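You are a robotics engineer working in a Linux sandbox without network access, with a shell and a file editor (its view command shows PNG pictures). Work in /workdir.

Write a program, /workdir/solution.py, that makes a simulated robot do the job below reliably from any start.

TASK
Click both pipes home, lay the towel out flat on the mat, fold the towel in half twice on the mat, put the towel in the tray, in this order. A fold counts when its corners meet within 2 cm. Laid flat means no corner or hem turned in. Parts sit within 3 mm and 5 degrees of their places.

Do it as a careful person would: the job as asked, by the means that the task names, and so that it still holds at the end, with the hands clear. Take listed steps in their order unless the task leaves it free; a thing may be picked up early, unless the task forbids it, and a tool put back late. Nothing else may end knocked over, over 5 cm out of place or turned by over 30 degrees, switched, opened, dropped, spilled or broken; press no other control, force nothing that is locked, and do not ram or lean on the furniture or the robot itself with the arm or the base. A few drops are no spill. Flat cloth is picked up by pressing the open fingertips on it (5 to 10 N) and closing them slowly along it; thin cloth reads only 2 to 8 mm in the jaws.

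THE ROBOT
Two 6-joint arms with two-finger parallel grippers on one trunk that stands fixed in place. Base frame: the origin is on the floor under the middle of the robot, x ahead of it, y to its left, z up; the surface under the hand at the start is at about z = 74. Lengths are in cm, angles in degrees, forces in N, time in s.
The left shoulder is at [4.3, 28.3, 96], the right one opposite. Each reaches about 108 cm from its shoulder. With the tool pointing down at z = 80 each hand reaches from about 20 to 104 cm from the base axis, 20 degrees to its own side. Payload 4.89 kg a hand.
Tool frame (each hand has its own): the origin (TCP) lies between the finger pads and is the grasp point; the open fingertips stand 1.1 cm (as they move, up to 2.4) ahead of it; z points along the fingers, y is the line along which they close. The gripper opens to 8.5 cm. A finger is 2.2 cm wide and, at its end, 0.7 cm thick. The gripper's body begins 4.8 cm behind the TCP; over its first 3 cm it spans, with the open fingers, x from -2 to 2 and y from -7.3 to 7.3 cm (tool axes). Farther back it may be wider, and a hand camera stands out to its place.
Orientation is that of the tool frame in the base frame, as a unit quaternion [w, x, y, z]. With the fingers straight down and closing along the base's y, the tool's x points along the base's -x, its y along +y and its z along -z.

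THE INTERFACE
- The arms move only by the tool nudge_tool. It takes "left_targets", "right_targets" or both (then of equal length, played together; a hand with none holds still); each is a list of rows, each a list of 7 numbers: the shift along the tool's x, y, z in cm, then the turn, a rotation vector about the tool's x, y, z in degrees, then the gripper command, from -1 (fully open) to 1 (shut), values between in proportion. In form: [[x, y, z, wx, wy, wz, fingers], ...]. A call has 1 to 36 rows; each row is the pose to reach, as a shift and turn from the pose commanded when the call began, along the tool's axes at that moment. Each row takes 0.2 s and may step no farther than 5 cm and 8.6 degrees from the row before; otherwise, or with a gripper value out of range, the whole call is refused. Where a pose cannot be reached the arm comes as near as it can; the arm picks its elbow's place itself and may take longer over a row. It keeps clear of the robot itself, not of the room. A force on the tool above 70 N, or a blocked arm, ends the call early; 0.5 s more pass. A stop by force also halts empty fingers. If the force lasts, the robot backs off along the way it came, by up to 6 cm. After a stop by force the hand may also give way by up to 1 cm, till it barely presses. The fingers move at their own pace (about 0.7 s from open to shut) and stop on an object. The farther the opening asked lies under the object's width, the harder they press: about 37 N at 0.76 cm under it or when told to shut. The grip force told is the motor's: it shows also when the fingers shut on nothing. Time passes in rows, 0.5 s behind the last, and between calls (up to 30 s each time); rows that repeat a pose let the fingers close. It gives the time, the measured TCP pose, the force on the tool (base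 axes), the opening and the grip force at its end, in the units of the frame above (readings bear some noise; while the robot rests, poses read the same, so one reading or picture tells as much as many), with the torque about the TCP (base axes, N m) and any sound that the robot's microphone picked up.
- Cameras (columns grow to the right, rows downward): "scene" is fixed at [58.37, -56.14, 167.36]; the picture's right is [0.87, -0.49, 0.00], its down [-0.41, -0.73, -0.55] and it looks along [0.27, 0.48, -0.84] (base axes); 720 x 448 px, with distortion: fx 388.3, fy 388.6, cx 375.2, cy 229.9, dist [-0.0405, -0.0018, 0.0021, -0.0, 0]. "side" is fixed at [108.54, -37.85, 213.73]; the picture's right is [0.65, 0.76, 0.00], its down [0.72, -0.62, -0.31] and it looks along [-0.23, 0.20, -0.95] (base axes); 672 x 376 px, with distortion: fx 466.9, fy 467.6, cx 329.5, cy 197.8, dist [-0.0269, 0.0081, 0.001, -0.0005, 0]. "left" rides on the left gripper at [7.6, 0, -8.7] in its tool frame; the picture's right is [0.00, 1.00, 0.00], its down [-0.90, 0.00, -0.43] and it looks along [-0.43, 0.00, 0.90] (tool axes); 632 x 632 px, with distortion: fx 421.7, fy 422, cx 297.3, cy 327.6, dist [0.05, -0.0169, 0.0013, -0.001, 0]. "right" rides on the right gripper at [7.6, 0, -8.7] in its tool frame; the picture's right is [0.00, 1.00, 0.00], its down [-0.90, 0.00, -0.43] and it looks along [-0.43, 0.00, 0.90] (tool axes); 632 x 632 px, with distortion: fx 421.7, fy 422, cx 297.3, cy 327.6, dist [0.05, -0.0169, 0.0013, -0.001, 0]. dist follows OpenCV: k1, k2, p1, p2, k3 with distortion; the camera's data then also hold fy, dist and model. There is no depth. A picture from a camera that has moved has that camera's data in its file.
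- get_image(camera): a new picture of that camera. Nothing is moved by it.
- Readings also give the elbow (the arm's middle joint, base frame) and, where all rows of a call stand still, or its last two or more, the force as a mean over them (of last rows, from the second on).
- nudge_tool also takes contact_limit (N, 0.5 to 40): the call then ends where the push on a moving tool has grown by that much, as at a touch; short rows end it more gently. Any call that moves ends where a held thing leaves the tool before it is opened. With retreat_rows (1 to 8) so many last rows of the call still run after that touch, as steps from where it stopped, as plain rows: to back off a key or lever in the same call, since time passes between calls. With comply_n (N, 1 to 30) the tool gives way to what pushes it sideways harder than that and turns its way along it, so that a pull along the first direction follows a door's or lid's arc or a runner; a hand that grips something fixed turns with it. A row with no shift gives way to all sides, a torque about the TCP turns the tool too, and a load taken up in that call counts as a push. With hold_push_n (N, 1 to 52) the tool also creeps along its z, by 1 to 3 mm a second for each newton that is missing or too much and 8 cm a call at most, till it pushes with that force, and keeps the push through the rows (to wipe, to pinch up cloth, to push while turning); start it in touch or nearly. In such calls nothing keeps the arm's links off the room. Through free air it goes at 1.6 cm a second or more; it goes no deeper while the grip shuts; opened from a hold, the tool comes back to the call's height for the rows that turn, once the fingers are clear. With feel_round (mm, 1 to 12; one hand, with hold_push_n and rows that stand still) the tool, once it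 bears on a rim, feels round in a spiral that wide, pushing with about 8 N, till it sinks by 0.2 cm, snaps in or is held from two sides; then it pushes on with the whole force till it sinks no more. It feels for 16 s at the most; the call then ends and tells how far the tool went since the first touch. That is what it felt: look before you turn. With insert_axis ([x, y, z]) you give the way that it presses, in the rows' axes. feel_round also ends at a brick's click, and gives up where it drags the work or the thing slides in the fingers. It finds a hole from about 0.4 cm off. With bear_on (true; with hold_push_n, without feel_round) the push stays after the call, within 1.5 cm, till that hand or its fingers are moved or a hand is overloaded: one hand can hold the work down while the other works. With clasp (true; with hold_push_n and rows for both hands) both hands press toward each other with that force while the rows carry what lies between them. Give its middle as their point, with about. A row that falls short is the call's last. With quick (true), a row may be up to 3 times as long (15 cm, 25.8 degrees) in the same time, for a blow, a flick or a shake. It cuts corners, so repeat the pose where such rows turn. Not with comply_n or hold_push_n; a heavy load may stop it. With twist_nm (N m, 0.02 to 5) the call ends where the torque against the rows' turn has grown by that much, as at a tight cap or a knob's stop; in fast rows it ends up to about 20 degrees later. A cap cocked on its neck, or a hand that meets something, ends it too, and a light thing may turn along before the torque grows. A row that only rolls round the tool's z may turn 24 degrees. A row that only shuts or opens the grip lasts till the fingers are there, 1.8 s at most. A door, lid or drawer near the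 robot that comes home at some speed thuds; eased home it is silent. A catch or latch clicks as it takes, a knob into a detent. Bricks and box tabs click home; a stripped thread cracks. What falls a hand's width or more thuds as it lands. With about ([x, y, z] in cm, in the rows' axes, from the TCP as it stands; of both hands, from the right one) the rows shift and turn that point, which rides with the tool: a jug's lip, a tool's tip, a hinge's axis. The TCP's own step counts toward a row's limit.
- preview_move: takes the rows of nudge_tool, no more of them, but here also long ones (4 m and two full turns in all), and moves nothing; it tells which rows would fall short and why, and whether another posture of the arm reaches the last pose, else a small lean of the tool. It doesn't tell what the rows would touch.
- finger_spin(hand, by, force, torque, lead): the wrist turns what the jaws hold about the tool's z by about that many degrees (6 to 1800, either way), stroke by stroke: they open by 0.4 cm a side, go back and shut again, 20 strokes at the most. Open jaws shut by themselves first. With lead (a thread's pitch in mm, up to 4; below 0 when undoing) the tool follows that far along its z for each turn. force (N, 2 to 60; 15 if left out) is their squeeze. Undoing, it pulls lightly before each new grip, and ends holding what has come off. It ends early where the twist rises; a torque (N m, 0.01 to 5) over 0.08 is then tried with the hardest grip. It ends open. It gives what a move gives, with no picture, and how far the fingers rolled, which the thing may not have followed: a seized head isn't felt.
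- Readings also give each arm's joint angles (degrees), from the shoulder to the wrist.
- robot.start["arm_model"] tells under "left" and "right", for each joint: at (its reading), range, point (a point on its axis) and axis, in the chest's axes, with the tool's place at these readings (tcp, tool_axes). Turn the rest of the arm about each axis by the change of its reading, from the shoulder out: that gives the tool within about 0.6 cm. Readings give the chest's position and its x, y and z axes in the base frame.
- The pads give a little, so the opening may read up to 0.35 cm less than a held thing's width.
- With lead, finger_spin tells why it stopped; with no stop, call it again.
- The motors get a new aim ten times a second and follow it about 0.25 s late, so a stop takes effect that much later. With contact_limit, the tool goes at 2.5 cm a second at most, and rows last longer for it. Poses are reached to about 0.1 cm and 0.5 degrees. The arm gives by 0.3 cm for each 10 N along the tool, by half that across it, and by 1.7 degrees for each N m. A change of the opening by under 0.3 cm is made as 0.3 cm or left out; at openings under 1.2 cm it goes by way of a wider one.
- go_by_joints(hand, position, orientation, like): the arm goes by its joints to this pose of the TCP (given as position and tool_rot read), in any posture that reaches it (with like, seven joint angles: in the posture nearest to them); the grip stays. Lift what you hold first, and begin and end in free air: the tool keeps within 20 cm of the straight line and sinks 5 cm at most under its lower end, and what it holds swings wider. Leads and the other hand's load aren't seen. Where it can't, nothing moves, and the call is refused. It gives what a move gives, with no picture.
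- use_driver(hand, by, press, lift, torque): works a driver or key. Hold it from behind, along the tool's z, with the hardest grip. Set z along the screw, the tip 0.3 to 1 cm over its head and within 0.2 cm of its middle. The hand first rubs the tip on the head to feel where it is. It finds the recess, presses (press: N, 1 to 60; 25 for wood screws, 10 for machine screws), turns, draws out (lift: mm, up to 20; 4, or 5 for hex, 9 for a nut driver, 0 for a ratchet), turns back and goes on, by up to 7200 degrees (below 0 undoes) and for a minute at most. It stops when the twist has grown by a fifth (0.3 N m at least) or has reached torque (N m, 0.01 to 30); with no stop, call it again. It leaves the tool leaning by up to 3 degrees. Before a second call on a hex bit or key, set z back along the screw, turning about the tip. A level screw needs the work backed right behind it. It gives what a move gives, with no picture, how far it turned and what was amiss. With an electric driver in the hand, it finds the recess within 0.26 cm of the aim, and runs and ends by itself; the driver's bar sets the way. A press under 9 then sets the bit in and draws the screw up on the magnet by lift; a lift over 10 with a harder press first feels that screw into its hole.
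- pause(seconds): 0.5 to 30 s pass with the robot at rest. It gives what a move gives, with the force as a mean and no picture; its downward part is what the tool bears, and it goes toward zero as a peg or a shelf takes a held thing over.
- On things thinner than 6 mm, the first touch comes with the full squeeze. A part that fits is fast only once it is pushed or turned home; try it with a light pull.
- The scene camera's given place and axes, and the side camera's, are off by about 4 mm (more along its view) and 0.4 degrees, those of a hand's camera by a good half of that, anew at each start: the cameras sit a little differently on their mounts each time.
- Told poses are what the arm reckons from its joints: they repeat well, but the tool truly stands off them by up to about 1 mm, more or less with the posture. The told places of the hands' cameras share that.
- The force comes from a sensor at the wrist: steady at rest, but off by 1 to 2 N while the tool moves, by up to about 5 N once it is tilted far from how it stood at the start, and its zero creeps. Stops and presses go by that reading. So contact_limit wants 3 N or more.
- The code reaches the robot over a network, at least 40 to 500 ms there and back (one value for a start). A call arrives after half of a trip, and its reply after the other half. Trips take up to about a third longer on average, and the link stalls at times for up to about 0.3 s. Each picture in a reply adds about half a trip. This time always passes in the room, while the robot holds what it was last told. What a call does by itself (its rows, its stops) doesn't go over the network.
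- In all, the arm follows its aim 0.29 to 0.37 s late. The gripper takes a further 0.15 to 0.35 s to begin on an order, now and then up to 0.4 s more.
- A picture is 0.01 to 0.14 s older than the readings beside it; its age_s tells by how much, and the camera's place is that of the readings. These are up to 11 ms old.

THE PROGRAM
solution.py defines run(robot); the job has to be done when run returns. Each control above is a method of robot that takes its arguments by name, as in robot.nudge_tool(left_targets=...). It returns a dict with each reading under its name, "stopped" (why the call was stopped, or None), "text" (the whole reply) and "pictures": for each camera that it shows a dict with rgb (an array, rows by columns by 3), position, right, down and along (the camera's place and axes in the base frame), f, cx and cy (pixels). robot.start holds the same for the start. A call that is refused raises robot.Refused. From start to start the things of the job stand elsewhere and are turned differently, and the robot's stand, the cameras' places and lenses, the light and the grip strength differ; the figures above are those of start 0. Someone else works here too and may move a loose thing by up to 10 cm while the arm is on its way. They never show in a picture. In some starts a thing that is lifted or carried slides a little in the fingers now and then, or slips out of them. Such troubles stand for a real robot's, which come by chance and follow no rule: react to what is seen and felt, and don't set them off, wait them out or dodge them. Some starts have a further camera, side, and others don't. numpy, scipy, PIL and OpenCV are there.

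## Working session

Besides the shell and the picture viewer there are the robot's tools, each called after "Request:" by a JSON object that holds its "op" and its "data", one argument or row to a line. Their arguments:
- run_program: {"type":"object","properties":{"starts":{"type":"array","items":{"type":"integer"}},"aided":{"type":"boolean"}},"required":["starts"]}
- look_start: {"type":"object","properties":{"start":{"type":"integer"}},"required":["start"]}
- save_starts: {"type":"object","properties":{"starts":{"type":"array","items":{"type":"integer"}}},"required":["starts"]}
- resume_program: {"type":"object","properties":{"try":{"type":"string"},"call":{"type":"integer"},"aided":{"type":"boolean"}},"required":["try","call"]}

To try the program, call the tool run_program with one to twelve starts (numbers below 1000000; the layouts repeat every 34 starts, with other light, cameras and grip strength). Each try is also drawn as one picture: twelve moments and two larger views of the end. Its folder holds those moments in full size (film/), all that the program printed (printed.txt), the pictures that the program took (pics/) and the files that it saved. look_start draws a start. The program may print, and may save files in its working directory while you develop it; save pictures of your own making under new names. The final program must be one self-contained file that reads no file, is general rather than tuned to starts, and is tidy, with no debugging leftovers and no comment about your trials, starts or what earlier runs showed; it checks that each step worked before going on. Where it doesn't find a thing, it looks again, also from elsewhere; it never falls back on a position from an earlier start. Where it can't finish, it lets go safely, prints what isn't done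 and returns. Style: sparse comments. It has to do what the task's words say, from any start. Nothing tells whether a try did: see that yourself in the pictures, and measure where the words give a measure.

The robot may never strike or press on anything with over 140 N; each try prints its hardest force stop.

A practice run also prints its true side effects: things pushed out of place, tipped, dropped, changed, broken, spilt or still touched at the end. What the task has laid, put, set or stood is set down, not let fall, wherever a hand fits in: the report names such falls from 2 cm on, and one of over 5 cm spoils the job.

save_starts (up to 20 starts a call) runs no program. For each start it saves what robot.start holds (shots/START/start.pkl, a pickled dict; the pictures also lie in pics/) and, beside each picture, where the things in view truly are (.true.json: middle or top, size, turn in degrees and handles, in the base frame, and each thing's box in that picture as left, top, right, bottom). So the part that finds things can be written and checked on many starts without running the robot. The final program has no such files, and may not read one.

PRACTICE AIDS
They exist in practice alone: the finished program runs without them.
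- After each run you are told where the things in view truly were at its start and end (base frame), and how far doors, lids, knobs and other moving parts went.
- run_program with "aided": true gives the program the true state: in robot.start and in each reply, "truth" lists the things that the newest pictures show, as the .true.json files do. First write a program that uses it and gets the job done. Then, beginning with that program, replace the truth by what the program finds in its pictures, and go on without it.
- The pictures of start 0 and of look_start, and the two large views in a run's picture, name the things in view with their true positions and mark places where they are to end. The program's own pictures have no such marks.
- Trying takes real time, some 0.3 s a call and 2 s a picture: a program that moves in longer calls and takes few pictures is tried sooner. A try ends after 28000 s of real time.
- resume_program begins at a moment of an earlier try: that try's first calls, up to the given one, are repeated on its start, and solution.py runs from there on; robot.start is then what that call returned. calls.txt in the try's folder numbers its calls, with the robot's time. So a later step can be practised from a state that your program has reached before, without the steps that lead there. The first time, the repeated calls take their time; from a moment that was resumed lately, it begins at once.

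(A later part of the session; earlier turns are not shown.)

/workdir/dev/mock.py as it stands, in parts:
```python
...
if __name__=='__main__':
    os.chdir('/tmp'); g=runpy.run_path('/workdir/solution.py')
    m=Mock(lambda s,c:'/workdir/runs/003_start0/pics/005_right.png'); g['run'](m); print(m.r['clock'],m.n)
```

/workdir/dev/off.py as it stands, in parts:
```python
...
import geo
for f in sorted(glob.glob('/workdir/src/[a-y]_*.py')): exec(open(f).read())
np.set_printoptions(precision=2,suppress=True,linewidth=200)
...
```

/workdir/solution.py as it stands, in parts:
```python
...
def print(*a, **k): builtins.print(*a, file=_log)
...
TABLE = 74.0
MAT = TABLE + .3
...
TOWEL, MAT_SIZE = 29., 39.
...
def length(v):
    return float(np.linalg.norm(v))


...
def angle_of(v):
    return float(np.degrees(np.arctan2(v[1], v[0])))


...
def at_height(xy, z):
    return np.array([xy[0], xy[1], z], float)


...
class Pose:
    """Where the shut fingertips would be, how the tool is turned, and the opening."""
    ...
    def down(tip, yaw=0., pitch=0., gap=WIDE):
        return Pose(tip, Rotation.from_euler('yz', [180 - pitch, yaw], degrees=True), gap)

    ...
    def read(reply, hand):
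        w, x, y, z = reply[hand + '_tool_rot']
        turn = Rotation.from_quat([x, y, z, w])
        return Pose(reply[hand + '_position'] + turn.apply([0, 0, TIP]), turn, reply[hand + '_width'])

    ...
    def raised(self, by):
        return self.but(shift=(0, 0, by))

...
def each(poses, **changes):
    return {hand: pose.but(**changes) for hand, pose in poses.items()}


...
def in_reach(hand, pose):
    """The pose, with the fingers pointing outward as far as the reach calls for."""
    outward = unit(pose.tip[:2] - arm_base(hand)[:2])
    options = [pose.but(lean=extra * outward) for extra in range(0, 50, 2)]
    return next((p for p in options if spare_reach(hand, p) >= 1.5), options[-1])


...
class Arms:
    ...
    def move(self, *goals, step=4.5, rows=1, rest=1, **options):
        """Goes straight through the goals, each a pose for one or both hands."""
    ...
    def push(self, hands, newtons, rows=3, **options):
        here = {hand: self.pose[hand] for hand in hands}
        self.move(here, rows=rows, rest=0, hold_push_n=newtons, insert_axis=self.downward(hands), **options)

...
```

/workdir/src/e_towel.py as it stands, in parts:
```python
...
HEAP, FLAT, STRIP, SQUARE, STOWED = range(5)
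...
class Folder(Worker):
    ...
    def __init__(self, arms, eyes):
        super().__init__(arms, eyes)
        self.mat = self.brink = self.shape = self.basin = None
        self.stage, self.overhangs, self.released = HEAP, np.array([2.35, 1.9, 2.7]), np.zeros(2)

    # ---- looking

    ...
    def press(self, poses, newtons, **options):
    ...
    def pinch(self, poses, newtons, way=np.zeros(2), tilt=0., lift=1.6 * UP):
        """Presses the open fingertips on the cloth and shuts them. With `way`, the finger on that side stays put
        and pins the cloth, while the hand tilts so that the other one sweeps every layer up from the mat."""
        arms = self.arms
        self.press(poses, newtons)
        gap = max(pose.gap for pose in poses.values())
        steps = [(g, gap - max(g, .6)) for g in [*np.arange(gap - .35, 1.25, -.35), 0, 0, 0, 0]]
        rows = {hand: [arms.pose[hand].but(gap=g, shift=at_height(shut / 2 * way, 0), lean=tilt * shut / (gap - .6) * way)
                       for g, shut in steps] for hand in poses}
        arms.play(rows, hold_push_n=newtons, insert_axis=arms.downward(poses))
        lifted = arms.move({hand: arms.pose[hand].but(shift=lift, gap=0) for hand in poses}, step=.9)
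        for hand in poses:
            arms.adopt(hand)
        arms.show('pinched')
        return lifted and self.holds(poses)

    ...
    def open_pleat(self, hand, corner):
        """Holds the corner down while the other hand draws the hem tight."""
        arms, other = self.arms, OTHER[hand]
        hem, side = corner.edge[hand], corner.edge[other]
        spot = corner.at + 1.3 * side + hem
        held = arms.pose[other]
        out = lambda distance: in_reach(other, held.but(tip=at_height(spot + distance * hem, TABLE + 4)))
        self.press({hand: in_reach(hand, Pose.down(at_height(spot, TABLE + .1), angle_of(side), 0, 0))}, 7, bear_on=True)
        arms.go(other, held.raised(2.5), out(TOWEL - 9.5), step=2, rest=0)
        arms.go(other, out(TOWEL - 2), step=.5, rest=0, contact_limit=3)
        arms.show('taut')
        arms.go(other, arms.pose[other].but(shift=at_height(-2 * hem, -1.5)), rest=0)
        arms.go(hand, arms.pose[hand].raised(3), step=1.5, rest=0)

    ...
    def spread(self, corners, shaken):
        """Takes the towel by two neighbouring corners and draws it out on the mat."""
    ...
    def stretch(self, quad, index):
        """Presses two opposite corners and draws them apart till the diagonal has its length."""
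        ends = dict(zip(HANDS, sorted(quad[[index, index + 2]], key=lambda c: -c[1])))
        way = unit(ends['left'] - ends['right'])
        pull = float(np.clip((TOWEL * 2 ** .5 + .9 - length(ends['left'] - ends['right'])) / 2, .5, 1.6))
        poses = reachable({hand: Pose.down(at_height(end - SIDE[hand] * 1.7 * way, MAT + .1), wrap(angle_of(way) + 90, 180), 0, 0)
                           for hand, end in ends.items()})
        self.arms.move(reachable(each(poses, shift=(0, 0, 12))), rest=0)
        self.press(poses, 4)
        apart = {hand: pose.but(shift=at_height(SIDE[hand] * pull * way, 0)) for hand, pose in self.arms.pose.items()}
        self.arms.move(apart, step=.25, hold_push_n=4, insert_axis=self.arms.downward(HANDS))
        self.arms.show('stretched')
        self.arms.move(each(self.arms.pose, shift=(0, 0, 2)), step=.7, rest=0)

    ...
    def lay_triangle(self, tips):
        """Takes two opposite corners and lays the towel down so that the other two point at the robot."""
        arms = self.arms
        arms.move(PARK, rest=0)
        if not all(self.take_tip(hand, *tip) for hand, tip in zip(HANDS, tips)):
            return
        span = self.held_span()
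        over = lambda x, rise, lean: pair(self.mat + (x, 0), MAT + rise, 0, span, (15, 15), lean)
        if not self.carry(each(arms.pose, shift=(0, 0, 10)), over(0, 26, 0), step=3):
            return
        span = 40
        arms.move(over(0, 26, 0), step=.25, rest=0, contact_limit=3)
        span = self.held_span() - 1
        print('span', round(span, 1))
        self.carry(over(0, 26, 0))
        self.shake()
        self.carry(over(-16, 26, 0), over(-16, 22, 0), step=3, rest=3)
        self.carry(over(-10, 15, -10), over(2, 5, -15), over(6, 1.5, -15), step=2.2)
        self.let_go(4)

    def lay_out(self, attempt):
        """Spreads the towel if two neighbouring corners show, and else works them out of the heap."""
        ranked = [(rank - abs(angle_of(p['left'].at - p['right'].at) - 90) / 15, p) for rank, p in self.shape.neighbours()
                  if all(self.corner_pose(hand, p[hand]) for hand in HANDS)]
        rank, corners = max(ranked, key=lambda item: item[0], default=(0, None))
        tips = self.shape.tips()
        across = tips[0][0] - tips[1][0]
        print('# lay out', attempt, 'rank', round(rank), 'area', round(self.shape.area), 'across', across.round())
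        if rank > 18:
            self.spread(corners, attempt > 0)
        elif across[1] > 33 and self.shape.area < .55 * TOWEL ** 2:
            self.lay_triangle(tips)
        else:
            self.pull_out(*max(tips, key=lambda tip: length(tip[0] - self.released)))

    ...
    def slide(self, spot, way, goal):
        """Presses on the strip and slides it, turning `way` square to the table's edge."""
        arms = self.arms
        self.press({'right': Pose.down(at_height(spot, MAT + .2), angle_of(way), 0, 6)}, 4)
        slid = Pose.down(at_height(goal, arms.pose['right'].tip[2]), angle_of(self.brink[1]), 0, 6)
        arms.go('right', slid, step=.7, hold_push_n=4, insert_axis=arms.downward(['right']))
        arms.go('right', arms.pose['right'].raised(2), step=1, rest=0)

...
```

```bash
cd /workdir; sed -n 420,600p src/e_towel.py; cat dev/dog.py; cat dev/x7.py; cat dev/x_common.py
```

```text
        self.slide(middle + 7 * inward, inward, middle + (7 + self.overhangs[0] - self.overhangs[1]) * inward)
        self.overhangs = np.roll(self.overhangs, -1)
        return False

    def fold_again(self, quad):
        """Takes the overhanging end of the strip and lays it over onto the far end, again if it lands amiss."""
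        (brink, inward), near, corner = self.brink, quad[:2].mean(0), quad[2]
        way, across = unit(quad[2:].mean(0) - near), unit(quad[3] - quad[2])
        span, radius = length(quad[0] - quad[1]) - 2 * self.INSET, self.RADIUS
        if not self.take_end(near - (near - brink) @ inward * inward, span):
            return

        def over(elevation, lean):
            ahead, rise = radius * heading(elevation) if elevation else (radius + .5, 2)
            middle = corner + (ahead - TOWEL / 2) * way + (self.INSET - .2 + span / 2) * across
            return pair(middle, MAT + rise, angle_of(across) - 90, span, (24, 14), lean)

        for tries_left in (1, 0):
            if not self.carry(over(83, 0), step=1.8):
                return
            corner = self.corner_near(self.eyes.look('right'), corner, way, across)
            if not self.carry(over(50, -6), over(29, -10), over(0, -12), step=1.5):
                return
            view = self.eyes.look('right')
            overshoot = self.overshoot(view, self.corner_near(view, corner, way, across), way, across)
            print('# excess', round(overshoot, 2), 'radius', round(radius, 2), 'back', round(radius, 2))
            if abs(overshoot) < 1 or not tries_left:
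                break
            self.carry(over(29, -10), over(50, -6), step=1.8, rest=0)
            radius -= float(np.clip(overshoot, -2, 2))
        self.unhand(way, 3)

    def corner_near(self, view, corner, way, across):
        corner = corner - way * self.edge_shift(view, corner, across, -way, np.arange(1.5, 5, .4))
        return corner + across * self.edge_shift(view, corner, -way, across, np.arange(.7, 2.3, .3))

    def overshoot(self, view, corner, way, across):
        """How far the flap reaches past the far corner, by the blue line that crosses its middle."""
        offsets, found = np.arange(-3.5, 3.5, .05), []
        for distance in np.arange(1.5, 5, .5):
            places = [at_height(corner + (offset - TOWEL / 4) * way + distance * across, MAT + 1.1) for offset in offsets]
            blueness = view.sample(view.tint[..., 1], places)
            blueness = gaussian_filter1d(np.nan_to_num(blueness - np.median(blueness[np.isfinite(blueness)])), 4)
            if blueness.max() > .05:
                found.append(offsets[blueness.argmax()] - .5)
        print('# line', np.round(found, 1))
        return float(np.median(found)) if len(found) > 3 and np.std(found) < .6 else 0.

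    def unhand(self, way, gap):
        """Opens the jaws toward `way`, so that the hem between them falls flat on that side."""
        arms = self.arms
        arms.move(each(arms.pose, gap=gap, shift=at_height((gap / 2 - .3) * way, 0)), rows=4, rest=2)
        arms.move(*[reachable(each(arms.pose, shift=at_height(ahead * way, rise))) for ahead, rise in ((.5, 2.5), (-2, 9))], step=1.5, rest=0)

    def edge_shift(self, view, corner, along, inward, distances):
        """How far an edge has moved inward, close to its corner."""
        depths, shifts = np.arange(-3.5, 3, .05), []
        for distance in distances:
            places = [at_height(corner + distance * along + depth * inward, MAT + .5) for depth in depths]
            cloth = view.sample(view.shows['white'] | view.shows['blue'], places)
            first = np.argmax(cloth == 1)
            if first > 3 and cloth[first - 3] == 0:
                shifts.append(depths[first])
        print('# shift', np.round(shifts, 1))
        return float(np.median(shifts)) if len(shifts) > 2 else 0.

    def top_offset(self, quad):
        """How far the top layer's free corner lies from the outline's."""
        middle, angle, shown = self.shape.view.cross(quad.mean(0), MAT + .6)
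        offset = middle + TOWEL / 4 * (heading(angle) - heading(angle + 90)) - quad[2]
        print('# top', offset.round(1), angle, round(shown, 2))
        return length(offset) if shown > .88 else 0 if self.shape.burnt > .3 else np.inf

    # ---- putting away

    def sight_basin(self, offsets):
        """Finds the tray's basin by its two pipes."""
        arms = self.arms
        for offset in offsets:
            pose = Pose.down(at_height(self.basin[0] + offset, 101), gap=arms.pose['right'].gap)
            arms.move({'left': PARK['left'], 'right': in_reach('right', pose)}, step=3, rest=2)
            view = self.eyes.look('right')
            basin = view.basin()
            print('# basin', basin and np.round([*basin[0], basin[1]], 1))
            if basin:
                self.basin = basin
                return view
        raise GiveUp('the tray is not in sight')

    def over_basin(self, across, rise, lean=0., gap=0.):
        middle, angle = self.basin
        tip = at_height(middle + 1.3 * heading(angle) + across * heading(angle + 90), TRAY_FLOOR + rise)
        return {'right': Pose.down(tip, angle, 0, gap).but(lean=lean * heading(angle + 90))}

    def tray_unmoved(self):
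        middle, angle = self.basin
        pipe = middle + SOCKETS_TO_BASIN * heading(angle) - SOCKET_SPACING / 2 * heading(angle + 90)
        return nearest(self.eyes.look('right').pipes(), pipe, 1.2) is not None

    def stow(self, quad):
        """Takes the folded towel by its open side and lays it in the tray; tells whether it got there."""
        arms, over, depth, gap = self.arms, self.over_basin, 4.8, 5.5
        self.sight_basin(self.EMPTY_HANDED)
        ahead = unit(quad[2] - quad[1])
        way, leg = left_of(ahead), TOWEL / 2 - depth + .5
        grip = Pose.down(at_height(quad[1:3].mean(0) + ahead + (depth - gap / 2) * way, MAT + .1), angle_of(ahead), 0, gap).but(lean=4 * way)
        arms.go('right', in_reach('right', grip.raised(14)), in_reach('right', grip.raised(8)))
        if not (self.lies_as(quad) and self.pinch({'right': grip}, 12, way, 4, at_height(2 * way, 4))
                and self.carry({'right': arms.pose['right'].but(shift=at_height(5 * way, 15))}, step=2.2, rest=0)):
            return False
        for looks_left in (2, 1, 0):
            if not self.carry(over(8, 19), over(8, leg + 7), step=2.5, rest=3):
                return False
            if not looks_left or self.tray_unmoved():
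                break
            self.sight_basin(self.PAST_TOWEL)
        self.carry(over(8, leg + .5, 5), over(4.5, leg - 1, 15), over(1, .62 * leg, 20), over(-2.4, 3, 15), over(-3.3, 1.8, 10), step=1.5)
        arms.move(over(-3.3, 1.8, 10, 6), rest=3)
        arms.move(over(-3.8, 5, 10, 6), over(-3.8, 10, 5, 6), step=1.5, rest=0)
        return True

    def lies_in_tray(self):
        view = self.sight_basin(self.EMPTY_HANDED)
        basin, angle = self.basin
        middle, _, shown = view.cross(basin, TRAY_FLOOR + .6)
        offset = np.abs([(middle - basin) @ heading(angle + side) for side in (0, 90)])
        print('# in tray', offset.round(1), round(shown, 2))
        return self.eyes.dazzled('right') or (shown > .8 and offset.max() < 4)

    # ---- the steps in their order

    def advance(self, attempt):
        """Does the next step for the towel as it is seen to lie; starts over where a step has come undone."""
        if self.stage >= STRIP and (quad := self.ready(TOWEL / 2, TOWEL / 2, 2.2)) is not None and self.top_offset(quad) < 2.2:
            self.stage = SQUARE
            if self.stow(quad) and self.lies_in_tray():
                self.stage = STOWED
        elif self.stage >= FLAT and (quad := self.ready(TOWEL, TOWEL / 2, 1.6)) is not None:
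            self.stage = STRIP
            self.slide_to_brink(quad)
        elif self.stage >= STRIP and self.brink and (quad := self.overhanging()) is not None:
            self.fold_again(quad)
        elif (quad := self.smooth()) is not None:
            self.stage = FLAT
            self.fold_once(quad)
        else:
            self.stage = HEAP
            self.lay_out(attempt)

    def run(self, basin):
        self.basin, unseen = basin, 0
        for attempt in range(10):
            if self.survey():
                self.advance(attempt)
            elif self.stage == SQUARE and (unseen := unseen + 1) < 4:
                self.pull_out(self.basin[0], heading(120 * unseen), TRAY_FLOOR + .2)
            else:
                raise GiveUp('the towel or the mat is not in sight')
            if self.stage == STOWED:
                return
            self.put_down()
        raise GiveUp('the towel does not come to lie as it should')
import os, threading
def _bark():
    say('WATCHDOG', flush=True); os._exit(3)
_dog = threading.Timer(WATCH, _bark); _dog.daemon = True; _dog.start()
import builtins
_log = open('log.txt', 'w', buffering=1)
say = builtins.print
def print(*a, **k): builtins.print(*a, file=_log)
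import pickle
def run(robot):
    v = variant()
    arms = Arms(robot); eyes = Eyes(robot, arms); f = Folder(arms, eyes); f.basin = (np.array([73.1, -32.8]), 0.)
    arms.lift_clear(100); arms.move(PARK); f.survey(); f.look_over(f.mat); f.sight_brink(); f.survey()
    rng = np.random.default_rng(v)
    data = []
    for i in range(8):
        s = f.shape
        if i == 0:
            at = s.points[rng.integers(len(s.points))]; f.pull_out(at + unit(s.middle - at), unit(s.middle - at))
        else: f.lay_out(i)
        f.put_down()
        if not f.survey(): print('# lost'); break
        C = next((np.array(t['own_corners']) for t in eyes.last.get('truth', []) if t['name'] == 'towel'), None)
        w = f.shape.view
        data.append(dict(C=C, kind='', pic=eyes.last['pictures'], hand=(w.hand.tip, w.hand.turn.as_quat(), w.hand.gap), colour=dict(eyes.colour), brink=f.brink))
        pickle.dump(data, open('data.pkl', 'wb'))
        if f.smooth() is not None: print('# FLAT', i); break
def setup(robot, name=None):
    arms = Arms(robot); eyes = Eyes(robot, arms)
    for l in open(f'/workdir/runs/{name}/log.txt') if name else []:
        if l.startswith('mount'): eyes.mount['right'] = np.array(l.split('[')[1].split(']')[0].split(), float)
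    f = Folder(arms, eyes); f.basin = (np.array([73.1, -32.8]), 0.); f.mat = np.array([79., 1.7]); f.survey()
    return arms, eyes, f
def variant():
    import fcntl
    with open('/workdir/dev/variant', 'r+') as h:
        fcntl.flock(h, fcntl.LOCK_EX); n = int(h.read() or 0); h.seek(0); h.write(str(n + 1)); h.flush()
    return n

def fold2b(f, q, insets, depth=4.6, newtons=12, endlean=60, z=2.2, opening=3.5, pitch=(25, 0), bias=0.):
    """far -> near; insets: {hand: distance from the open (right) edge}"""
    arms = f.arms; gap = depth + .7
    near, far = q[:2].mean(0), q[2:].mean(0); way = unit(near - far); across = left_of(-way); mid = (near + far) / 2
    width = length(q[3] - q[2]); R = length(far - near) / 2 - depth
    PT = dict(zip(HANDS, pitch))
    def at(c, rise, lean, gap=0):
        return {h: Pose.down(at_height(c + (i - width / 2) * across, MAT + rise), angle_of(-way) - 90 * SIDE[h], PT[h], gap).but(lean=lean * way) for h, i in insets.items()}
    P = at(far + (depth - gap / 2) * way, .1, 4, gap)
    print('spare', {h: round(spare_reach(h, p), 1) for h, p in P.items()})
    arms.move(reachable({h: p.but(shift=(0, 4 * SIDE[h], 13)) for h, p in P.items()}), reachable(each(P, shift=(0, 0, 6))))
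    f.pinch(P, newtons, way, 4, at_height(2.5 * way, 3.5)); f.eyes.look('right')
    f.carry(at(mid - .35 * R * way, .72 * R, -5), step=1.8); f.eyes.look('right')
    f.carry(at(mid + .15 * R * way, .86 * R, -.4 * endlean), at(mid + .6 * R * way, .66 * R, -.75 * endlean), at(mid + (R - .8 + bias) * way, 4, -endlean), step=1.8); f.eyes.look('right')
    f.carry(at(mid + (R + bias) * way, z, -endlean), step=1.5)
    up = at_height(-way * np.cos(np.radians(endlean)), np.sin(np.radians(endlean)))
    arms.move({h: arms.pose[h].but(gap=opening, shift=(opening / 2 - .3) * up) for h in P}, rows=4, rest=2); f.eyes.look('right'); arms.show('open')
    arms.move(*[{h: arms.pose[h].but(shift=at_height(a * way, r)) for h in P} for a, r in ((4, 1.5), (7, 6))], step=1.2, rest=0); f.eyes.look('right')

def fold1y(f, quad, x=83.8):
    left, right = (quad[0] + quad[3]) / 2, (quad[1] + quad[2]) / 2
    middle, angle, gap = (left + right) / 2, angle_of(left - right) - 90, 4
    poses = pair(middle, MAT + .1, angle, length(left - right) - 4, gap=gap)
    f.approach(quad, poses); f.pinch(poses, 7)
    span, leg = f.held_span(), (TOWEL - gap) / 2
    start = np.array([x, f.mat[1]])
    f.carry(pair(middle, MAT + leg + 3, angle, span), pair(start, MAT + leg + 3, 0, span, lean=28), step=2.2, rest=2)
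    f.drag_down(start, 20, 0, span, (0, 0), leg, MAT, 42); f.let_go(1.5)

def fold2y(f, q, inset=6, depth=4.6, newtons=12, endlean=60, z=2.2, opening=3.5, bias=0., lean0=4, tilt=4, out=((4, 1.5), (7, 6)), looks=True):
    """left -> right with the right hand; inset from the open (far) edge"""
    arms = f.arms; gap = depth + .7; h = 'right'
    look = lambda: looks and f.eyes.look(h)
    src = q[3] + inset * unit(q[0] - q[3]); dst = q[2] + inset * unit(q[1] - q[2]); way = unit(dst - src); mid = (src + dst) / 2
    R = length(dst - src) / 2 - depth
    first, last = angle_of(q[3] - q[0]), angle_of(q[2] - q[1])
    at = lambda c, rise, lean, yaw=last, gap=0: {h: Pose.down(at_height(c, MAT + rise), yaw, 0, gap).but(lean=lean * way)}
    P = at(src + (depth - gap / 2) * way, .1, lean0, first, gap)
    print('spare', {h: round(spare_reach(h, p), 1) for h, p in P.items()})
    arms.move(reachable(each(P, shift=(0, 0, 13))), reachable(each(P, shift=(0, 0, 6))))
    f.pinch(P, newtons, way, tilt, at_height(2.5 * way, 3.5))
    f.carry(at(mid - .35 * R * way, .72 * R, -5, first), step=1.8); look()
    f.carry(at(mid + .15 * R * way, .86 * R, -.4 * endlean), at(mid + .6 * R * way, .66 * R, -.75 * endlean), at(mid + (R - .8 + bias) * way, 4, -endlean), at(mid + (R + bias) * way, z, -endlean), step=1.8); look()
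    up = at_height(-way * np.cos(np.radians(endlean)), np.sin(np.radians(endlean)))
    arms.move({h: arms.pose[h].but(gap=opening, shift=(opening / 2 - .3) * up)}, rows=4, rest=2); look(); arms.show('open')
    arms.move(*[{h: arms.pose[h].but(shift=at_height(a * way, r))} for a, r in out], step=1.2, rest=0); look()

def flip(f, h, hem, way, yaw, d, course, newtons, lift=(2.5, 3.5)):
    """course: (gap, lean) rows; the inner fingertip stays put"""
    arms = f.arms; gap, lean0 = course[0]
    P = Pose.down(at_height(hem + (d - gap / 2) * way, MAT + .1), yaw, 0, gap).but(lean=lean0 * way)
    arms.move(reachable({h: P.raised(9)}), rest=0)
    f.press({h: P}, newtons)
    p = arms.pose[h]
    inner = lambda g, l: max(g, .5) / 2 * at_height(np.cos(np.radians(l)) * way, np.sin(np.radians(l)))
    rows = [p.but(gap=g, lean=(l - lean0) * way, shift=inner(gap, lean0) - inner(g, l)) for g, l in course[1:]]
    arms.play({h: rows}, hold_push_n=newtons, insert_axis=arms.downward([h]))
    arms.move({h: arms.pose[h].but(shift=at_height(lift[0] * way, lift[1]), gap=0)}, step=.9)
    arms.adopt(h); arms.show('lifted')

def ramp(*keys):
    rows = [keys[0]]
    for (g0, l0), (g1, l1) in zip(keys, keys[1:]):
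        n = int(max(np.ceil(abs(g1 - g0) / .36), np.ceil(abs(l1 - l0) / 5), 1))
        rows += [(g0 + (g1 - g0) * (i + 1) / n, l0 + (l1 - l0) * (i + 1) / n) for i in range(n)]
    return rows + [(0, keys[-1][1])] * 3

def trial(f, d, course, newtons, inset=7):
    arms = f.arms; h = 'right'
    f.survey(); q = f.shape.quad()
    src = q[3] + inset * unit(q[0] - q[3]); dst = q[2] + inset * unit(q[1] - q[2]); way = unit(dst - src); yaw = angle_of(q[3] - q[0])
    at = lambda s, rise, lean, gap=0: {h: Pose.down(at_height(src + s * way, MAT + rise), yaw, 0, gap).but(lean=lean * way)}
    flip(f, h, src, way, yaw, d, course, newtons)
    f.carry(at(11, 7.5, -10), step=1.8); f.eyes.look(h); print('src', src.round(1))
    f.carry(at(5, 4.5, 10), at(1.5, 1.5, 25), step=1.8); f.let_go(3.5, [h])

def truth(f, h='right'):
    f.eyes.look(h)
    return next((np.array(t['own_corners']) for t in f.eyes.last.get('truth', []) if t['name'] == 'towel'), None)

def stopflip(f, h, hem, way, yaw, d, stop, newtons, rise):
    arms = f.arms; gap = d + .7
    P = Pose.down(at_height(hem + (d - gap / 2) * way, MAT + .1), yaw, 0, gap).but(lean=4 * way)
    arms.move(reachable({h: P.raised(9)}), rest=0); f.press({h: P}, newtons); p = arms.pose[h]
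    rows = [p.but(gap=g, lean=2 * (gap - g) / (gap - stop) * way, shift=at_height((gap - g) / 2 * way, 0)) for g in np.linspace(gap, stop, int((gap - stop) / .35) + 1)[1:]]
    arms.play({h: rows}, hold_push_n=newtons, insert_axis=arms.downward([h]))
    arms.move({h: arms.pose[h].raised(rise)}, rest=1)
    arms.move({h: arms.pose[h].but(gap=0)}, rest=0)
    arms.move({h: arms.pose[h].but(shift=at_height(2.5 * way, 3.5), gap=0)}, step=.9); arms.adopt(h)

def cycle(f, name, grab, inset=7, release=False):
    arms = f.arms; h = 'right'
    f.survey(); q = f.measure(TOWEL, TOWEL / 2, 1.3)
    if q is None or q[3][1] > 20: print('# strip spoiled'); return False
    src = q[3] + inset * unit(q[0] - q[3]); dst = q[2] + inset * unit(q[1] - q[2]); way = unit(dst - src); yaw = angle_of(q[3] - q[0])
    L = length(dst - src)
    at = lambda s, rise, lean, gap=0: {h: Pose.down(at_height(src + s * way, MAT + rise), yaw, 0, gap).but(lean=lean * way)}
    grab(f, h, src, way, yaw)
    f.carry(at(11, 7.5, -10), step=1.8); C = truth(f)
    both = min(C[0, 2], C[3, 2]) > 78.5 and length(C[0] - C[3]) < 4.5
    if not both: print('#', name, 'MISS', C[0], C[3])
    else:
        f.carry(at(17.5, 9.3, -18), at(23, 7, -28), at(L - 3, 4.2, -35), at(L - 2.2, 3, -35), step=1.8); C = truth(f)
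        if release:
            up = at_height(-way * .82, .57)
            arms.move({h: arms.pose[h].but(gap=3.5, shift=1.45 * up)}, rows=4, rest=2)
            arms.move(*[{h: arms.pose[h].but(shift=at_height(a * way, r))} for a, r in ((4, 1.5), (7, 6))], step=1.2, rest=0)
            f.survey(); C = truth(f); print('#', name, 'REL', (C[[2, 0, 3]] - C[1]).round(1).tolist()); return True
        print('#', name, 'OK', (C[[2, 0, 3]] - C[1]).round(1).tolist(), 'w', arms.width(h))
        f.carry(at(23, 7, -28), at(17.5, 9.3, -18), at(11, 7.5, -5), step=2.5, rest=0)
    f.carry(at(6, 4.5, 10), at(2.6, 1.5, 25), step=1.8); f.let_go(4, [h])
    return True

def to_strip(robot):
    arms = Arms(robot); eyes = Eyes(robot, arms); f = Folder(arms, eyes); f.basin = (np.array([73.1, -32.8]), 0.)
    arms.lift_clear(100); arms.move(PARK); f.survey(); f.look_over(f.mat); f.survey()
    f.lay_out(0); f.survey(); q = f.smooth()
    q = q + 0
    fold1y(f, q)
    return f
```

```bash
cd /workdir; cp -r src /tmp/src_090
cat > dev/final.py <<'EOF'
import ast, glob, re
text = ''.join(open(f).read() for f in sorted(glob.glob('/workdir/src/[a-y]_*.py')))
lines = text.split('\n'); drop = set()
for node in ast.walk(ast.parse(text)):
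    if isinstance(node, ast.Expr) and isinstance(node.value, ast.Call):
        name = ast.unparse(node.value.func)
        if name == 'print' or name.endswith('arms.show') or name == 'self.eyes.look':
            drop |= set(range(node.lineno - 1, node.end_lineno))
out = '\n'.join(l for i, l in enumerate(lines) if i not in drop)
out = re.sub(r'\bsay\(', 'print(', out)
compile(out, 'solution.py', 'exec')
open('/workdir/solution.py', 'w').write(out)
print(len(out.split('\n')), 'lines; longest', max(map(len, out.split('\n'))))
EOF
python3 - <<'EOF'
import re
p='/workdir/src/e_towel.py'; s=open(p).read()
s=s.replace("""        self.stage, self.overhangs, self.released = HEAP, np.array([2.35, 1.9, 2.7]), np.zeros(2)
""","""        self.stage, self.overhangs, self.released = HEAP, np.array([2.35, 1.9, 2.7]), np.zeros(2)
        self.misses, self.triangled = 0, False
""")
s=s.replace("""        arms = self.arms
        arms.move(each(poses, shift=(0, 0, 5)), each(poses, shift=(0, 0, 1.8)), rest=0)
        for _ in range(2):
            arms.move(each(poses, shift=(0, 0, -1)), step=.5, rest=0, contact_limit=4)
            if all(arms.pose[hand].tip[2] < pose.tip[2] + 1 for hand, pose in poses.items()):
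                break
        arms.push(poses, newtons, **options)
""","""        \"\"\"Sets the fingertips down and presses; tells whether they got there.\"\"\"
        arms = self.arms
        arms.move(each(poses, shift=(0, 0, 5)), each(poses, shift=(0, 0, 1.8)), rest=0)
        if any(length(arms.pose[hand].tip - pose.raised(1.8).tip) > 2 for hand, pose in poses.items()):
            return False
        for _ in range(2):
            arms.move(each(poses, shift=(0, 0, -1)), step=.5, rest=0, contact_limit=4)
            if all(arms.pose[hand].tip[2] < pose.tip[2] + 1 for hand, pose in poses.items()):
                break
        arms.push(poses, newtons, **options)
        return True
""")
s=s.replace("""        self.press(poses, newtons)
        gap = max""","""        if not self.press(poses, newtons):
            return False
        gap = max""")
s=s.replace("""        self.press({hand: in_reach(hand, Pose.down(at_height(spot, TABLE + .1), angle_of(side), 0, 0))}, 7, bear_on=True)
""","""        if not self.press({hand: in_reach(hand, Pose.down(at_height(spot, TABLE + .1), angle_of(side), 0, 0))}, 7, bear_on=True):
            return
""")
s=s.replace("""        self.press(poses, 4)
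        apart""","""        if not self.press(poses, 4):
            return
        apart""")
s=s.replace("""        self.press({'right': Pose.down(at_height(spot, MAT + .2), angle_of(way), 0, 6)}, 4)
""","""        if not self.press({'right': Pose.down(at_height(spot, MAT + .2), angle_of(way), 0, 6)}, 4):
            return
""")
s=s.replace("""        if rank > 18:
            self.spread(corners, attempt > 0)
        elif across[1] > 33 and self.shape.area < .55 * TOWEL ** 2:
            self.lay_triangle(tips)
        else:
            self.pull_out""","""        if rank > 18 and self.misses < 2:
            self.misses = 0 if self.spread(corners, attempt > 0) else self.misses + 1
            self.triangled = False
        elif across[1] > 33 and self.shape.area < .55 * TOWEL ** 2 and not self.triangled:
            self.misses, self.triangled = 0, True
            self.lay_triangle(tips)
        else:
            self.misses, self.triangled = 0, False
            self.pull_out""")
s=s.replace("for attempt in range(10):","for attempt in range(24):")
s=s.replace("""        span = 40
        arms.move""","""        span = 2 ** .5 * TOWEL - 1
        arms.move""")
open(p,'w').write(s)
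EOF
python3 dev/final.py; grep -n "print\|show(" solution.py; python3 -m pyflakes solution.py 2>&1 | head
```

```text
1369 lines; longest 142
1365:        print(f'Stopped: {reason}. Not done: {", ".join(step for step, done in steps.items() if not done)}.')
python3.13: No module named pyflakes
```

Request:
{"op": "run_program", "data": {
  "starts": [146,147,148,149,150,151,152,153,154,155,156,157]
}}

```text
start 146: the program ran to its end; ended at 318 s after 167 calls; force stops 0; side effects: none; picture: runs/091_start146/film.png
truly, at the start (base frame, cm): overflow pipe middle [95.1, -25.3, 76.6], turned -178.0 degrees; overflow pipe middle [95.3, -32.3, 76.6], turned -178.0 degrees; towel middle [77.6, 34.7, 75.7], its own corners [[74.4, 43.0, 74.1], [81.9, 38.4, 74.1], [79.9, 20.9, 74.5], [66.4, 36.3, 74.2]], 32% lying open; mat top [79.0, 1.7, 74.3], turned -90.0 degrees; wet tray top [73.1, -32.8, 74.4], turned -90.0 degrees
truly, at the end (base frame, cm): overflow pipe middle [87.1, -27.9, 76.4], turned -177.0 degrees; overflow pipe middle [87.1, -37.9, 76.4], turned -169.0 degrees; towel middle [73.4, -33.2, 75.1], its own corners [[79.2, -40.1, 74.7], [79.7, -40.2, 74.8], [79.9, -40.4, 75.5], [79.9, -40.2, 74.5]], 24% lying open; mat top [79.0, 1.7, 74.3], turned -90.0 degrees; wet tray top [73.2, -32.9, 74.4], turned -90.0 degrees; tray middle [76.1, -32.9, 75.4], turned -90.0 degrees; pipe holder middle [95.2, -28.8, 74.8], turned -88.0 degrees; leaflet middle [109.9, -33.5, 87.3], turned -92.0 degrees

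start 147: the program ran to its end; ended at 298 s after 150 calls; force stops 0; side effects: none; picture: runs/091_start147/film.png
truly, at the start (base frame, cm): overflow pipe middle [95.5, -29.3, 76.6], turned -178.0 degrees; overflow pipe middle [95.7, -36.3, 76.6], turned -178.0 degrees; towel middle [77.6, 34.7, 75.7], its own corners [[74.4, 43.0, 74.1], [81.9, 38.4, 74.1], [79.9, 20.9, 74.5], [66.4, 36.3, 74.2]], 32% lying open; mat top [79.0, 1.7, 74.3], turned -90.0 degrees; wet tray top [73.1, -32.8, 74.4], turned -90.0 degrees; tray middle [76.0, -32.8, 75.4], turned -90.0 degrees
truly, at the end (base frame, cm): overflow pipe middle [87.0, -27.9, 76.4], turned -178.0 degrees; overflow pipe middle [87.0, -37.9, 76.4], turned -178.0 degrees; towel middle [73.7, -33.5, 74.9], its own corners [[80.4, -40.0, 74.6], [79.9, -41.2, 74.5], [79.6, -41.2, 74.7], [80.3, -39.9, 74.5]], 26% lying open; mat top [79.0, 1.7, 74.3], turned -90.0 degrees; wet tray top [73.2, -32.8, 74.4], turned -90.0 degrees; tray middle [76.0, -32.8, 75.4], turned -90.0 degrees; pipe holder middle [95.6, -32.8, 74.8], turned -88.0 degrees

start 148: the program ran to its end; ended at 345 s after 162 calls; force stops 0; side effects: none; picture: runs/091_start148/film.png
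truly, at the start (base frame, cm): overflow pipe middle [97.0, -29.6, 76.6], turned 169.0 degrees; overflow pipe middle [95.6, -36.4, 76.6], turned 169.0 degrees; towel middle [77.6, 34.7, 75.7], its own corners [[74.4, 43.0, 74.1], [81.9, 38.4, 74.1], [79.9, 20.9, 74.5], [66.4, 36.3, 74.2]], 32% lying open; mat top [79.0, 1.7, 74.3], turned -90.0 degrees; wet tray top [73.1, -32.8, 74.4], turned -90.0 degrees
truly, at the end (base frame, cm): overflow pipe middle [87.0, -27.8, 76.4], turned 168.0 degrees; overflow pipe middle [87.0, -37.8, 76.4], turned 169.0 degrees; towel middle [73.5, -33.2, 74.9], its own corners [[80.6, -39.6, 74.6], [80.2, -40.4, 74.5], [79.6, -40.6, 74.9], [80.4, -39.4, 74.5]], 26% lying open; mat top [79.0, 1.7, 74.3], turned -90.0 degrees; wet tray top [73.2, -32.8, 74.4], turned -90.0 degrees; tray middle [76.0, -32.8, 75.4], turned -90.0 degrees; pipe holder middle [96.3, -33.0, 74.8], turned -101.0 degrees

start 149: the program ran to its end; ended at 288 s after 159 calls; force stops 0; side effects: none; picture: runs/091_start149/film.png
truly, at the start (base frame, cm): overflow pipe middle [95.4, -29.6, 76.6], turned 176.0 degrees; overflow pipe middle [94.9, -36.6, 76.6], turned 176.0 degrees; towel middle [77.6, 34.7, 75.7], its own corners [[74.4, 43.0, 74.1], [81.9, 38.4, 74.1], [79.9, 20.9, 74.5], [66.4, 36.3, 74.2]], 32% lying open; mat top [79.0, 1.7, 74.3], turned -90.0 degrees; wet tray top [73.1, -32.8, 74.4], turned -90.0 degrees
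truly, at the end (base frame, cm): overflow pipe middle [87.0, -27.9, 76.4], turned 175.0 degrees; overflow pipe middle [86.9, -37.9, 76.4], turned 176.0 degrees; towel middle [74.0, -33.4, 74.9], its own corners [[80.0, -40.9, 74.8], [80.4, -40.7, 74.9], [80.2, -40.7, 75.6], [79.8, -40.7, 74.5]], 25% lying open; mat top [79.0, 1.7, 74.3], turned -90.0 degrees; wet tray top [73.1, -32.9, 74.4], turned -90.0 degrees; tray middle [75.9, -32.9, 75.4], turned -90.0 degrees; pipe holder middle [95.1, -33.1, 74.8], turned -94.0 degrees; leaflet middle [113.6, -30.5, 87.3], turned -98.0 degrees

start 150: the program ran to its end; ended at 288 s after 145 calls; force stops 0; side effects: none; picture: runs/091_start150/film.png
truly, at the start (base frame, cm): overflow pipe middle [96.2, -23.7, 76.6], turned 178.0 degrees; overflow pipe middle [96.0, -30.7, 76.6], turned 178.0 degrees; towel middle [77.6, 34.7, 75.7], its own corners [[74.4, 43.0, 74.1], [81.9, 38.4, 74.1], [79.9, 20.9, 74.5], [66.4, 36.3, 74.2]], 32% lying open; mat top [79.0, 1.7, 74.3], turned -90.0 degrees; wet tray top [73.1, -32.8, 74.4], turned -90.0 degrees; tray middle [76.0, -32.8, 75.4], turned -90.0 degrees
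truly, at the end (base frame, cm): overflow pipe middle [87.0, -27.9, 76.4], turned 178.0 degrees; overflow pipe middle [87.0, -37.9, 76.4], turned 178.0 degrees; towel middle [73.6, -33.4, 74.9], its own corners [[80.6, -40.0, 74.6], [80.1, -40.5, 74.6], [79.8, -40.5, 74.8], [80.4, -40.0, 74.5]], 25% lying open; mat top [79.0, 1.7, 74.3], turned -90.0 degrees; wet tray top [73.1, -32.9, 74.4], turned -90.0 degrees; tray middle [76.0, -32.9, 75.4], turned -90.0 degrees; pipe holder middle [96.1, -27.3, 74.8], turned -92.0 degrees

start 151: the program ran to its end; ended at 377 s after 175 calls; force stops 0; side effects: none; picture: runs/091_start151/film.png
truly, at the start (base frame, cm): overflow pipe middle [97.0, -29.1, 76.6], turned 174.0 degrees; overflow pipe middle [96.2, -36.0, 76.6], turned 174.0 degrees; towel middle [77.6, 34.7, 75.7], its own corners [[74.4, 43.0, 74.1], [81.9, 38.4, 74.1], [79.9, 20.9, 74.5], [66.4, 36.3, 74.2]], 32% lying open; mat top [79.0, 1.7, 74.3], turned -90.0 degrees; wet tray top [73.1, -32.8, 74.4], turned -90.0 degrees
truly, at the end (base frame, cm): overflow pipe middle [87.0, -27.8, 76.4], turned 173.0 degrees; overflow pipe middle [87.0, -37.8, 76.4], turned 173.0 degrees; towel middle [73.7, -32.8, 75.1], its own corners [[79.8, -39.9, 74.7], [79.6, -39.9, 75.0], [79.4, -40.2, 75.4], [80.3, -39.8, 74.6]], 24% lying open; mat top [79.0, 1.7, 74.3], turned -90.0 degrees; wet tray top [73.2, -32.8, 74.4], turned -90.0 degrees; tray middle [76.0, -32.8, 75.4], turned -90.0 degrees; pipe holder middle [96.6, -32.6, 74.8], turned -96.0 degrees; leaflet middle [110.8, -22.9, 87.3], turned -90.0 degrees

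start 152: the program ran to its end; ended at 289 s after 146 calls; force stops 0; side effects: none; picture: runs/091_start152/film.png
truly, at the start (base frame, cm): overflow pipe middle [96.6, -27.7, 76.6], turned 171.0 degrees; overflow pipe middle [95.5, -34.6, 76.6], turned 171.0 degrees; towel middle [77.6, 34.7, 75.7], its own corners [[74.4, 43.0, 74.1], [81.9, 38.4, 74.1], [79.9, 20.9, 74.5], [66.4, 36.3, 74.2]], 32% lying open; mat top [79.0, 1.7, 74.3], turned -90.0 degrees; wet tray top [73.1, -32.8, 74.4], turned -90.0 degrees; tray middle [76.0, -32.8, 75.4], turned -90.0 degrees; pipe holder middle [96.0, -31.1, 74.8], turned -99.0 degrees
truly, at the end (base frame, cm): overflow pipe middle [87.1, -27.8, 76.4], turned 171.0 degrees; overflow pipe middle [87.1, -37.8, 76.4], turned 171.0 degrees; towel middle [73.5, -33.0, 74.9], its own corners [[80.8, -39.7, 74.6], [80.1, -40.0, 74.7], [79.7, -40.0, 74.9], [80.6, -39.4, 74.5]], 26% lying open; mat top [79.0, 1.7, 74.3], turned -90.0 degrees; wet tray top [73.2, -32.8, 74.4], turned -90.0 degrees; tray middle [76.1, -32.8, 75.4], turned -90.0 degrees; pipe holder middle [96.0, -31.1, 74.8], turned -99.0 degrees; leaflet middle [111.5, -22.7, 87.3], turned -92.0 degrees

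start 153: the program ran to its end; ended at 298 s after 148 calls; force stops 0; side effects: none; picture: runs/091_start153/film.png
truly, at the start (base frame, cm): overflow pipe middle [96.2, -29.9, 76.6], turned 172.0 degrees; overflow pipe middle [95.2, -36.9, 76.6], turned 172.0 degrees; towel middle [77.6, 34.7, 75.7], its own corners [[74.4, 43.0, 74.1], [81.9, 38.4, 74.1], [79.9, 20.9, 74.5], [66.4, 36.3, 74.2]], 32% lying open; mat top [79.0, 1.7, 74.3], turned -90.0 degrees; wet tray top [73.1, -32.8, 74.4], turned -90.0 degrees; tray middle [76.0, -32.8, 75.4], turned -90.0 degrees
truly, at the end (base frame, cm): overflow pipe middle [87.0, -28.1, 76.4], turned 171.0 degrees; overflow pipe middle [86.9, -38.1, 76.4], turned 171.0 degrees; towel middle [73.9, -33.8, 74.9], its own corners [[80.4, -41.1, 74.6], [80.5, -40.8, 74.8], [80.2, -40.9, 75.4], [80.0, -40.9, 74.5]], 26% lying open; mat top [79.0, 1.7, 74.3], turned -90.0 degrees; wet tray top [73.1, -33.0, 74.4], turned -90.0 degrees; tray middle [76.0, -33.0, 75.4], turned -90.0 degrees; pipe holder middle [95.7, -33.4, 74.8], turned -98.0 degrees

start 154: the program ran to its end; ended at 311 s after 154 calls; force stops 0; side effects: none; picture: runs/091_start154/film.png
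truly, at the start (base frame, cm): overflow pipe middle [97.2, -28.2, 76.6], turned 176.0 degrees; overflow pipe middle [96.7, -35.2, 76.6], turned 176.0 degrees; towel middle [77.6, 34.7, 75.7], its own corners [[74.4, 43.0, 74.1], [81.9, 38.4, 74.1], [79.9, 20.9, 74.5], [66.4, 36.3, 74.2]], 32% lying open; mat top [79.0, 1.7, 74.3], turned -90.0 degrees; wet tray top [73.1, -32.8, 74.4], turned -90.0 degrees
truly, at the end (base frame, cm): overflow pipe middle [87.2, -27.9, 76.4], turned 176.0 degrees; overflow pipe middle [87.1, -37.9, 76.4], turned 176.0 degrees; towel middle [73.9, -33.2, 75.0], its own corners [[80.0, -40.3, 74.8], [80.4, -40.4, 75.3], [80.1, -40.4, 75.5], [79.6, -40.1, 74.5]], 25% lying open; mat top [79.0, 1.7, 74.3], turned -90.0 degrees; wet tray top [73.3, -32.9, 74.4], turned -90.0 degrees; tray middle [76.1, -32.9, 75.4], turned -90.0 degrees; pipe holder middle [97.0, -31.7, 74.8], turned -94.0 degrees; leaflet middle [112.6, -27.4, 87.3], turned -95.0 degrees

start 155: the program ran to its end; ended at 1336 s after 608 calls; force stops 0; side effects: none; picture: runs/091_start155/film.png
truly, at the start (base frame, cm): overflow pipe middle [94.8, -23.2, 76.6], turned -174.0 degrees; overflow pipe middle [95.6, -30.2, 76.6], turned -174.0 degrees; towel middle [77.6, 34.7, 75.7], its own corners [[74.4, 43.0, 74.1], [81.9, 38.4, 74.1], [79.9, 20.9, 74.5], [66.4, 36.3, 74.2]], 32% lying open; mat top [79.0, 1.7, 74.3], turned -90.0 degrees; wet tray top [73.1, -32.8, 74.4], turned -90.0 degrees
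truly, at the end (base frame, cm): overflow pipe middle [87.0, -28.0, 76.4], turned -174.0 degrees; overflow pipe middle [87.0, -38.0, 76.4], turned -173.0 degrees; towel middle [70.4, 2.0, 75.2], its own corners [[78.2, -8.6, 74.8], [68.6, -10.8, 74.4], [82.0, 11.0, 74.9], [71.1, 14.4, 75.7]], 44% lying open; mat top [79.0, 1.7, 74.3], turned -90.0 degrees; wet tray top [73.2, -32.9, 74.4], turned -90.0 degrees; tray middle [76.0, -32.9, 75.4], turned -90.0 degrees; pipe holder middle [95.2, -26.7, 74.8], turned -84.0 degrees
Stopped: the towel does not come to lie as it should. Not done: lay the towel out flat, fold it twice, put it in the tray.

start 156: the program ran to its end; ended at 283 s after 144 calls; force stops 0; side effects: none; picture: runs/091_start156/film.png
truly, at the start (base frame, cm): overflow pipe middle [95.2, -25.3, 76.6], turned -160.0 degrees; overflow pipe middle [97.6, -31.9, 76.6], turned -160.0 degrees; towel middle [77.6, 34.7, 75.7], its own corners [[74.4, 43.0, 74.1], [81.9, 38.4, 74.1], [79.9, 20.9, 74.5], [66.4, 36.3, 74.2]], 32% lying open; mat top [79.0, 1.7, 74.3], turned -90.0 degrees; wet tray top [73.1, -32.8, 74.4], turned -90.0 degrees
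truly, at the end (base frame, cm): overflow pipe middle [87.2, -27.9, 76.4], turned -160.0 degrees; overflow pipe middle [87.1, -37.9, 76.4], turned -160.0 degrees; towel middle [73.8, -33.3, 74.9], its own corners [[81.3, -39.3, 74.6], [79.8, -40.7, 74.5], [79.9, -41.0, 75.9], [81.1, -39.3, 74.5]], 26% lying open; mat top [79.0, 1.7, 74.3], turned -90.0 degrees; wet tray top [73.3, -32.9, 74.4], turned -90.0 degrees; tray middle [76.1, -32.9, 75.4], turned -90.0 degrees; pipe holder middle [96.4, -28.6, 74.8], turned -70.0 degrees

start 157: the program ran to its end; ended at 327 s after 156 calls; force stops 0; side effects: none; picture: runs/091_start157/film.png
truly, at the start (base frame, cm): overflow pipe middle [96.7, -26.7, 76.6], turned 170.0 degrees; overflow pipe middle [95.5, -33.6, 76.6], turned 170.0 degrees; towel middle [77.6, 34.7, 75.7], its own corners [[74.4, 43.0, 74.1], [81.9, 38.4, 74.1], [79.9, 20.9, 74.5], [66.4, 36.3, 74.2]], 32% lying open; mat top [79.0, 1.7, 74.3], turned -90.0 degrees; wet tray top [73.1, -32.8, 74.4], turned -90.0 degrees
truly, at the end (base frame, cm): overflow pipe middle [87.0, -28.0, 76.4], turned 170.0 degrees; overflow pipe middle [86.9, -38.0, 76.4], turned 170.0 degrees; towel middle [73.6, -33.8, 75.0], its own corners [[80.0, -41.0, 74.6], [80.2, -40.7, 74.8], [80.0, -40.7, 75.9], [79.7, -40.8, 74.5]], 26% lying open; mat top [79.0, 1.7, 74.3], turned -90.0 degrees; wet tray top [73.1, -32.9, 74.4], turned -90.0 degrees; tray middle [75.9, -32.9, 75.4], turned -90.0 degrees; pipe holder middle [96.1, -30.2, 74.8], turned -100.0 degrees
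```

```bash
cd /workdir; cp solution.py /tmp/solution_091.py; ls runs/091_start155 runs/091_start155/pics | head -60; head -150 runs/091_start155/calls.txt | cut -c1-150 | tail -110
```

```text
runs/091_start155:
calls.txt
film
film.png
pics
printed.txt
solution.py

runs/091_start155/pics:
000_left.json
000_left.png
000_right.json
000_right.png
000_scene.json
000_scene.png
000_side.json
000_side.png
005_right.json
005_right.png
007_right.json
007_right.png
010_right.json
010_right.png
012_right.json
012_right.png
015_right.json
015_right.png
017_right.json
017_right.png
019_right.json
019_right.png
022_right.json
022_right.png
028_right.json
028_right.png
038_right.json
038_right.png
041_right.json
041_right.png
047_right.json
047_right.png
059_right.json
059_right.png
061_left.json
061_left.png
064_left.json
064_left.png
068_right.json
068_right.png
076_left.json
076_left.png
087_left.json
087_left.png
107_right.json
107_right.png
117_right.json
117_right.png
128_right.json
128_right.png
131_right.json
41 65.8 s nudge_tool
42 67.6 s nudge_tool
43 70.2 s nudge_tool
44 72.0 s nudge_tool
45 73.0 s nudge_tool
46 75.3 s nudge_tool
47 75.4 s get_image
48 79.2 s nudge_tool
49 79.3 s get_image
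50 82.0 s nudge_tool
51 82.1 s get_image
52 85.4 s nudge_tool
53 88.8 s nudge_tool
54 88.9 s get_image
55 90.4 s nudge_tool
56 92.0 s nudge_tool
57 93.3 s nudge_tool
58 110.7 s nudge_tool
59 112.1 s nudge_tool
60 113.8 s nudge_tool
61 114.0 s get_image
62 115.5 s nudge_tool
63 117.3 s nudge_tool
64 118.6 s nudge_tool
65 120.4 s nudge_tool
66 124.0 s nudge_tool
67 125.0 s nudge_tool
68 126.1 s nudge_tool
69 127.5 s nudge_tool
70 127.6 s get_image
71 129.1 s nudge_tool
72 130.8 s nudge_tool
73 132.2 s nudge_tool
74 136.0 s nudge_tool
75 137.4 s nudge_tool
76 141.7 s nudge_tool
77 144.5 s nudge_tool
78 147.4 s nudge_tool
79 152.0 s nudge_tool
80 153.4 s nudge_tool
81 154.8 s nudge_tool
82 157.2 s nudge_tool
83 158.5 s nudge_tool
84 159.7 s nudge_tool
85 162.3 s nudge_tool
86 162.4 s get_image
87 165.7 s nudge_tool
88 167.0 s nudge_tool
89 168.8 s nudge_tool
90 170.2 s nudge_tool
91 172.2 s nudge_tool
92 174.5 s nudge_tool
93 175.6 s nudge_tool
94 178.4 s nudge_tool
95 178.7 s get_image
96 181.2 s nudge_tool
97 182.6 s nudge_tool
98 184.3 s nudge_tool
99 185.7 s nudge_tool
100 187.3 s nudge_tool
101 188.7 s nudge_tool
102 189.8 s nudge_tool
103 192.6 s nudge_tool
104 192.7 s get_image
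105 195.2 s nudge_tool
106 197.2 s nudge_tool
107 197.3 s get_image
108 198.8 s nudge_tool
109 200.5 s nudge_tool
110 201.9 s nudge_tool
111 210.1 s nudge_tool
112 212.1 s nudge_tool
113 214.5 s nudge_tool
114 214.6 s get_image
115 216.8 s nudge_tool
116 218.3 s nudge_tool
117 219.7 s nudge_tool
118 227.5 s nudge_tool
119 229.5 s nudge_tool
120 233.3 s nudge_tool
121 235.7 s nudge_tool
122 236.8 s nudge_tool
123 239.3 s nudge_tool
124 242.6 s nudge_tool
125 245.6 s nudge_tool
126 250.2 s nudge_tool
127 251.4 s nudge_tool
128 252.8 s nudge_tool
129 255.1 s nudge_tool
130 256.5 s nudge_tool
131 257.7 s nudge_tool
132 260.2 s nudge_tool
133 260.4 s get_image
134 262.9 s nudge_tool
135 264.8 s nudge_tool
136 264.9 s get_image
137 266.4 s nudge_tool
138 268.0 s nudge_tool
139 269.3 s nudge_tool
140 273.7 s nudge_tool
141 275.1 s nudge_tool
142 277.5 s nudge_tool
143 277.6 s get_image
144 278.9 s nudge_tool
145 280.7 s nudge_tool
146 282.0 s nudge_tool
147 283.0 s nudge_tool
148 285.5 s nudge_tool
149 285.6 s get_image
150 288.6 s nudge_tool
```

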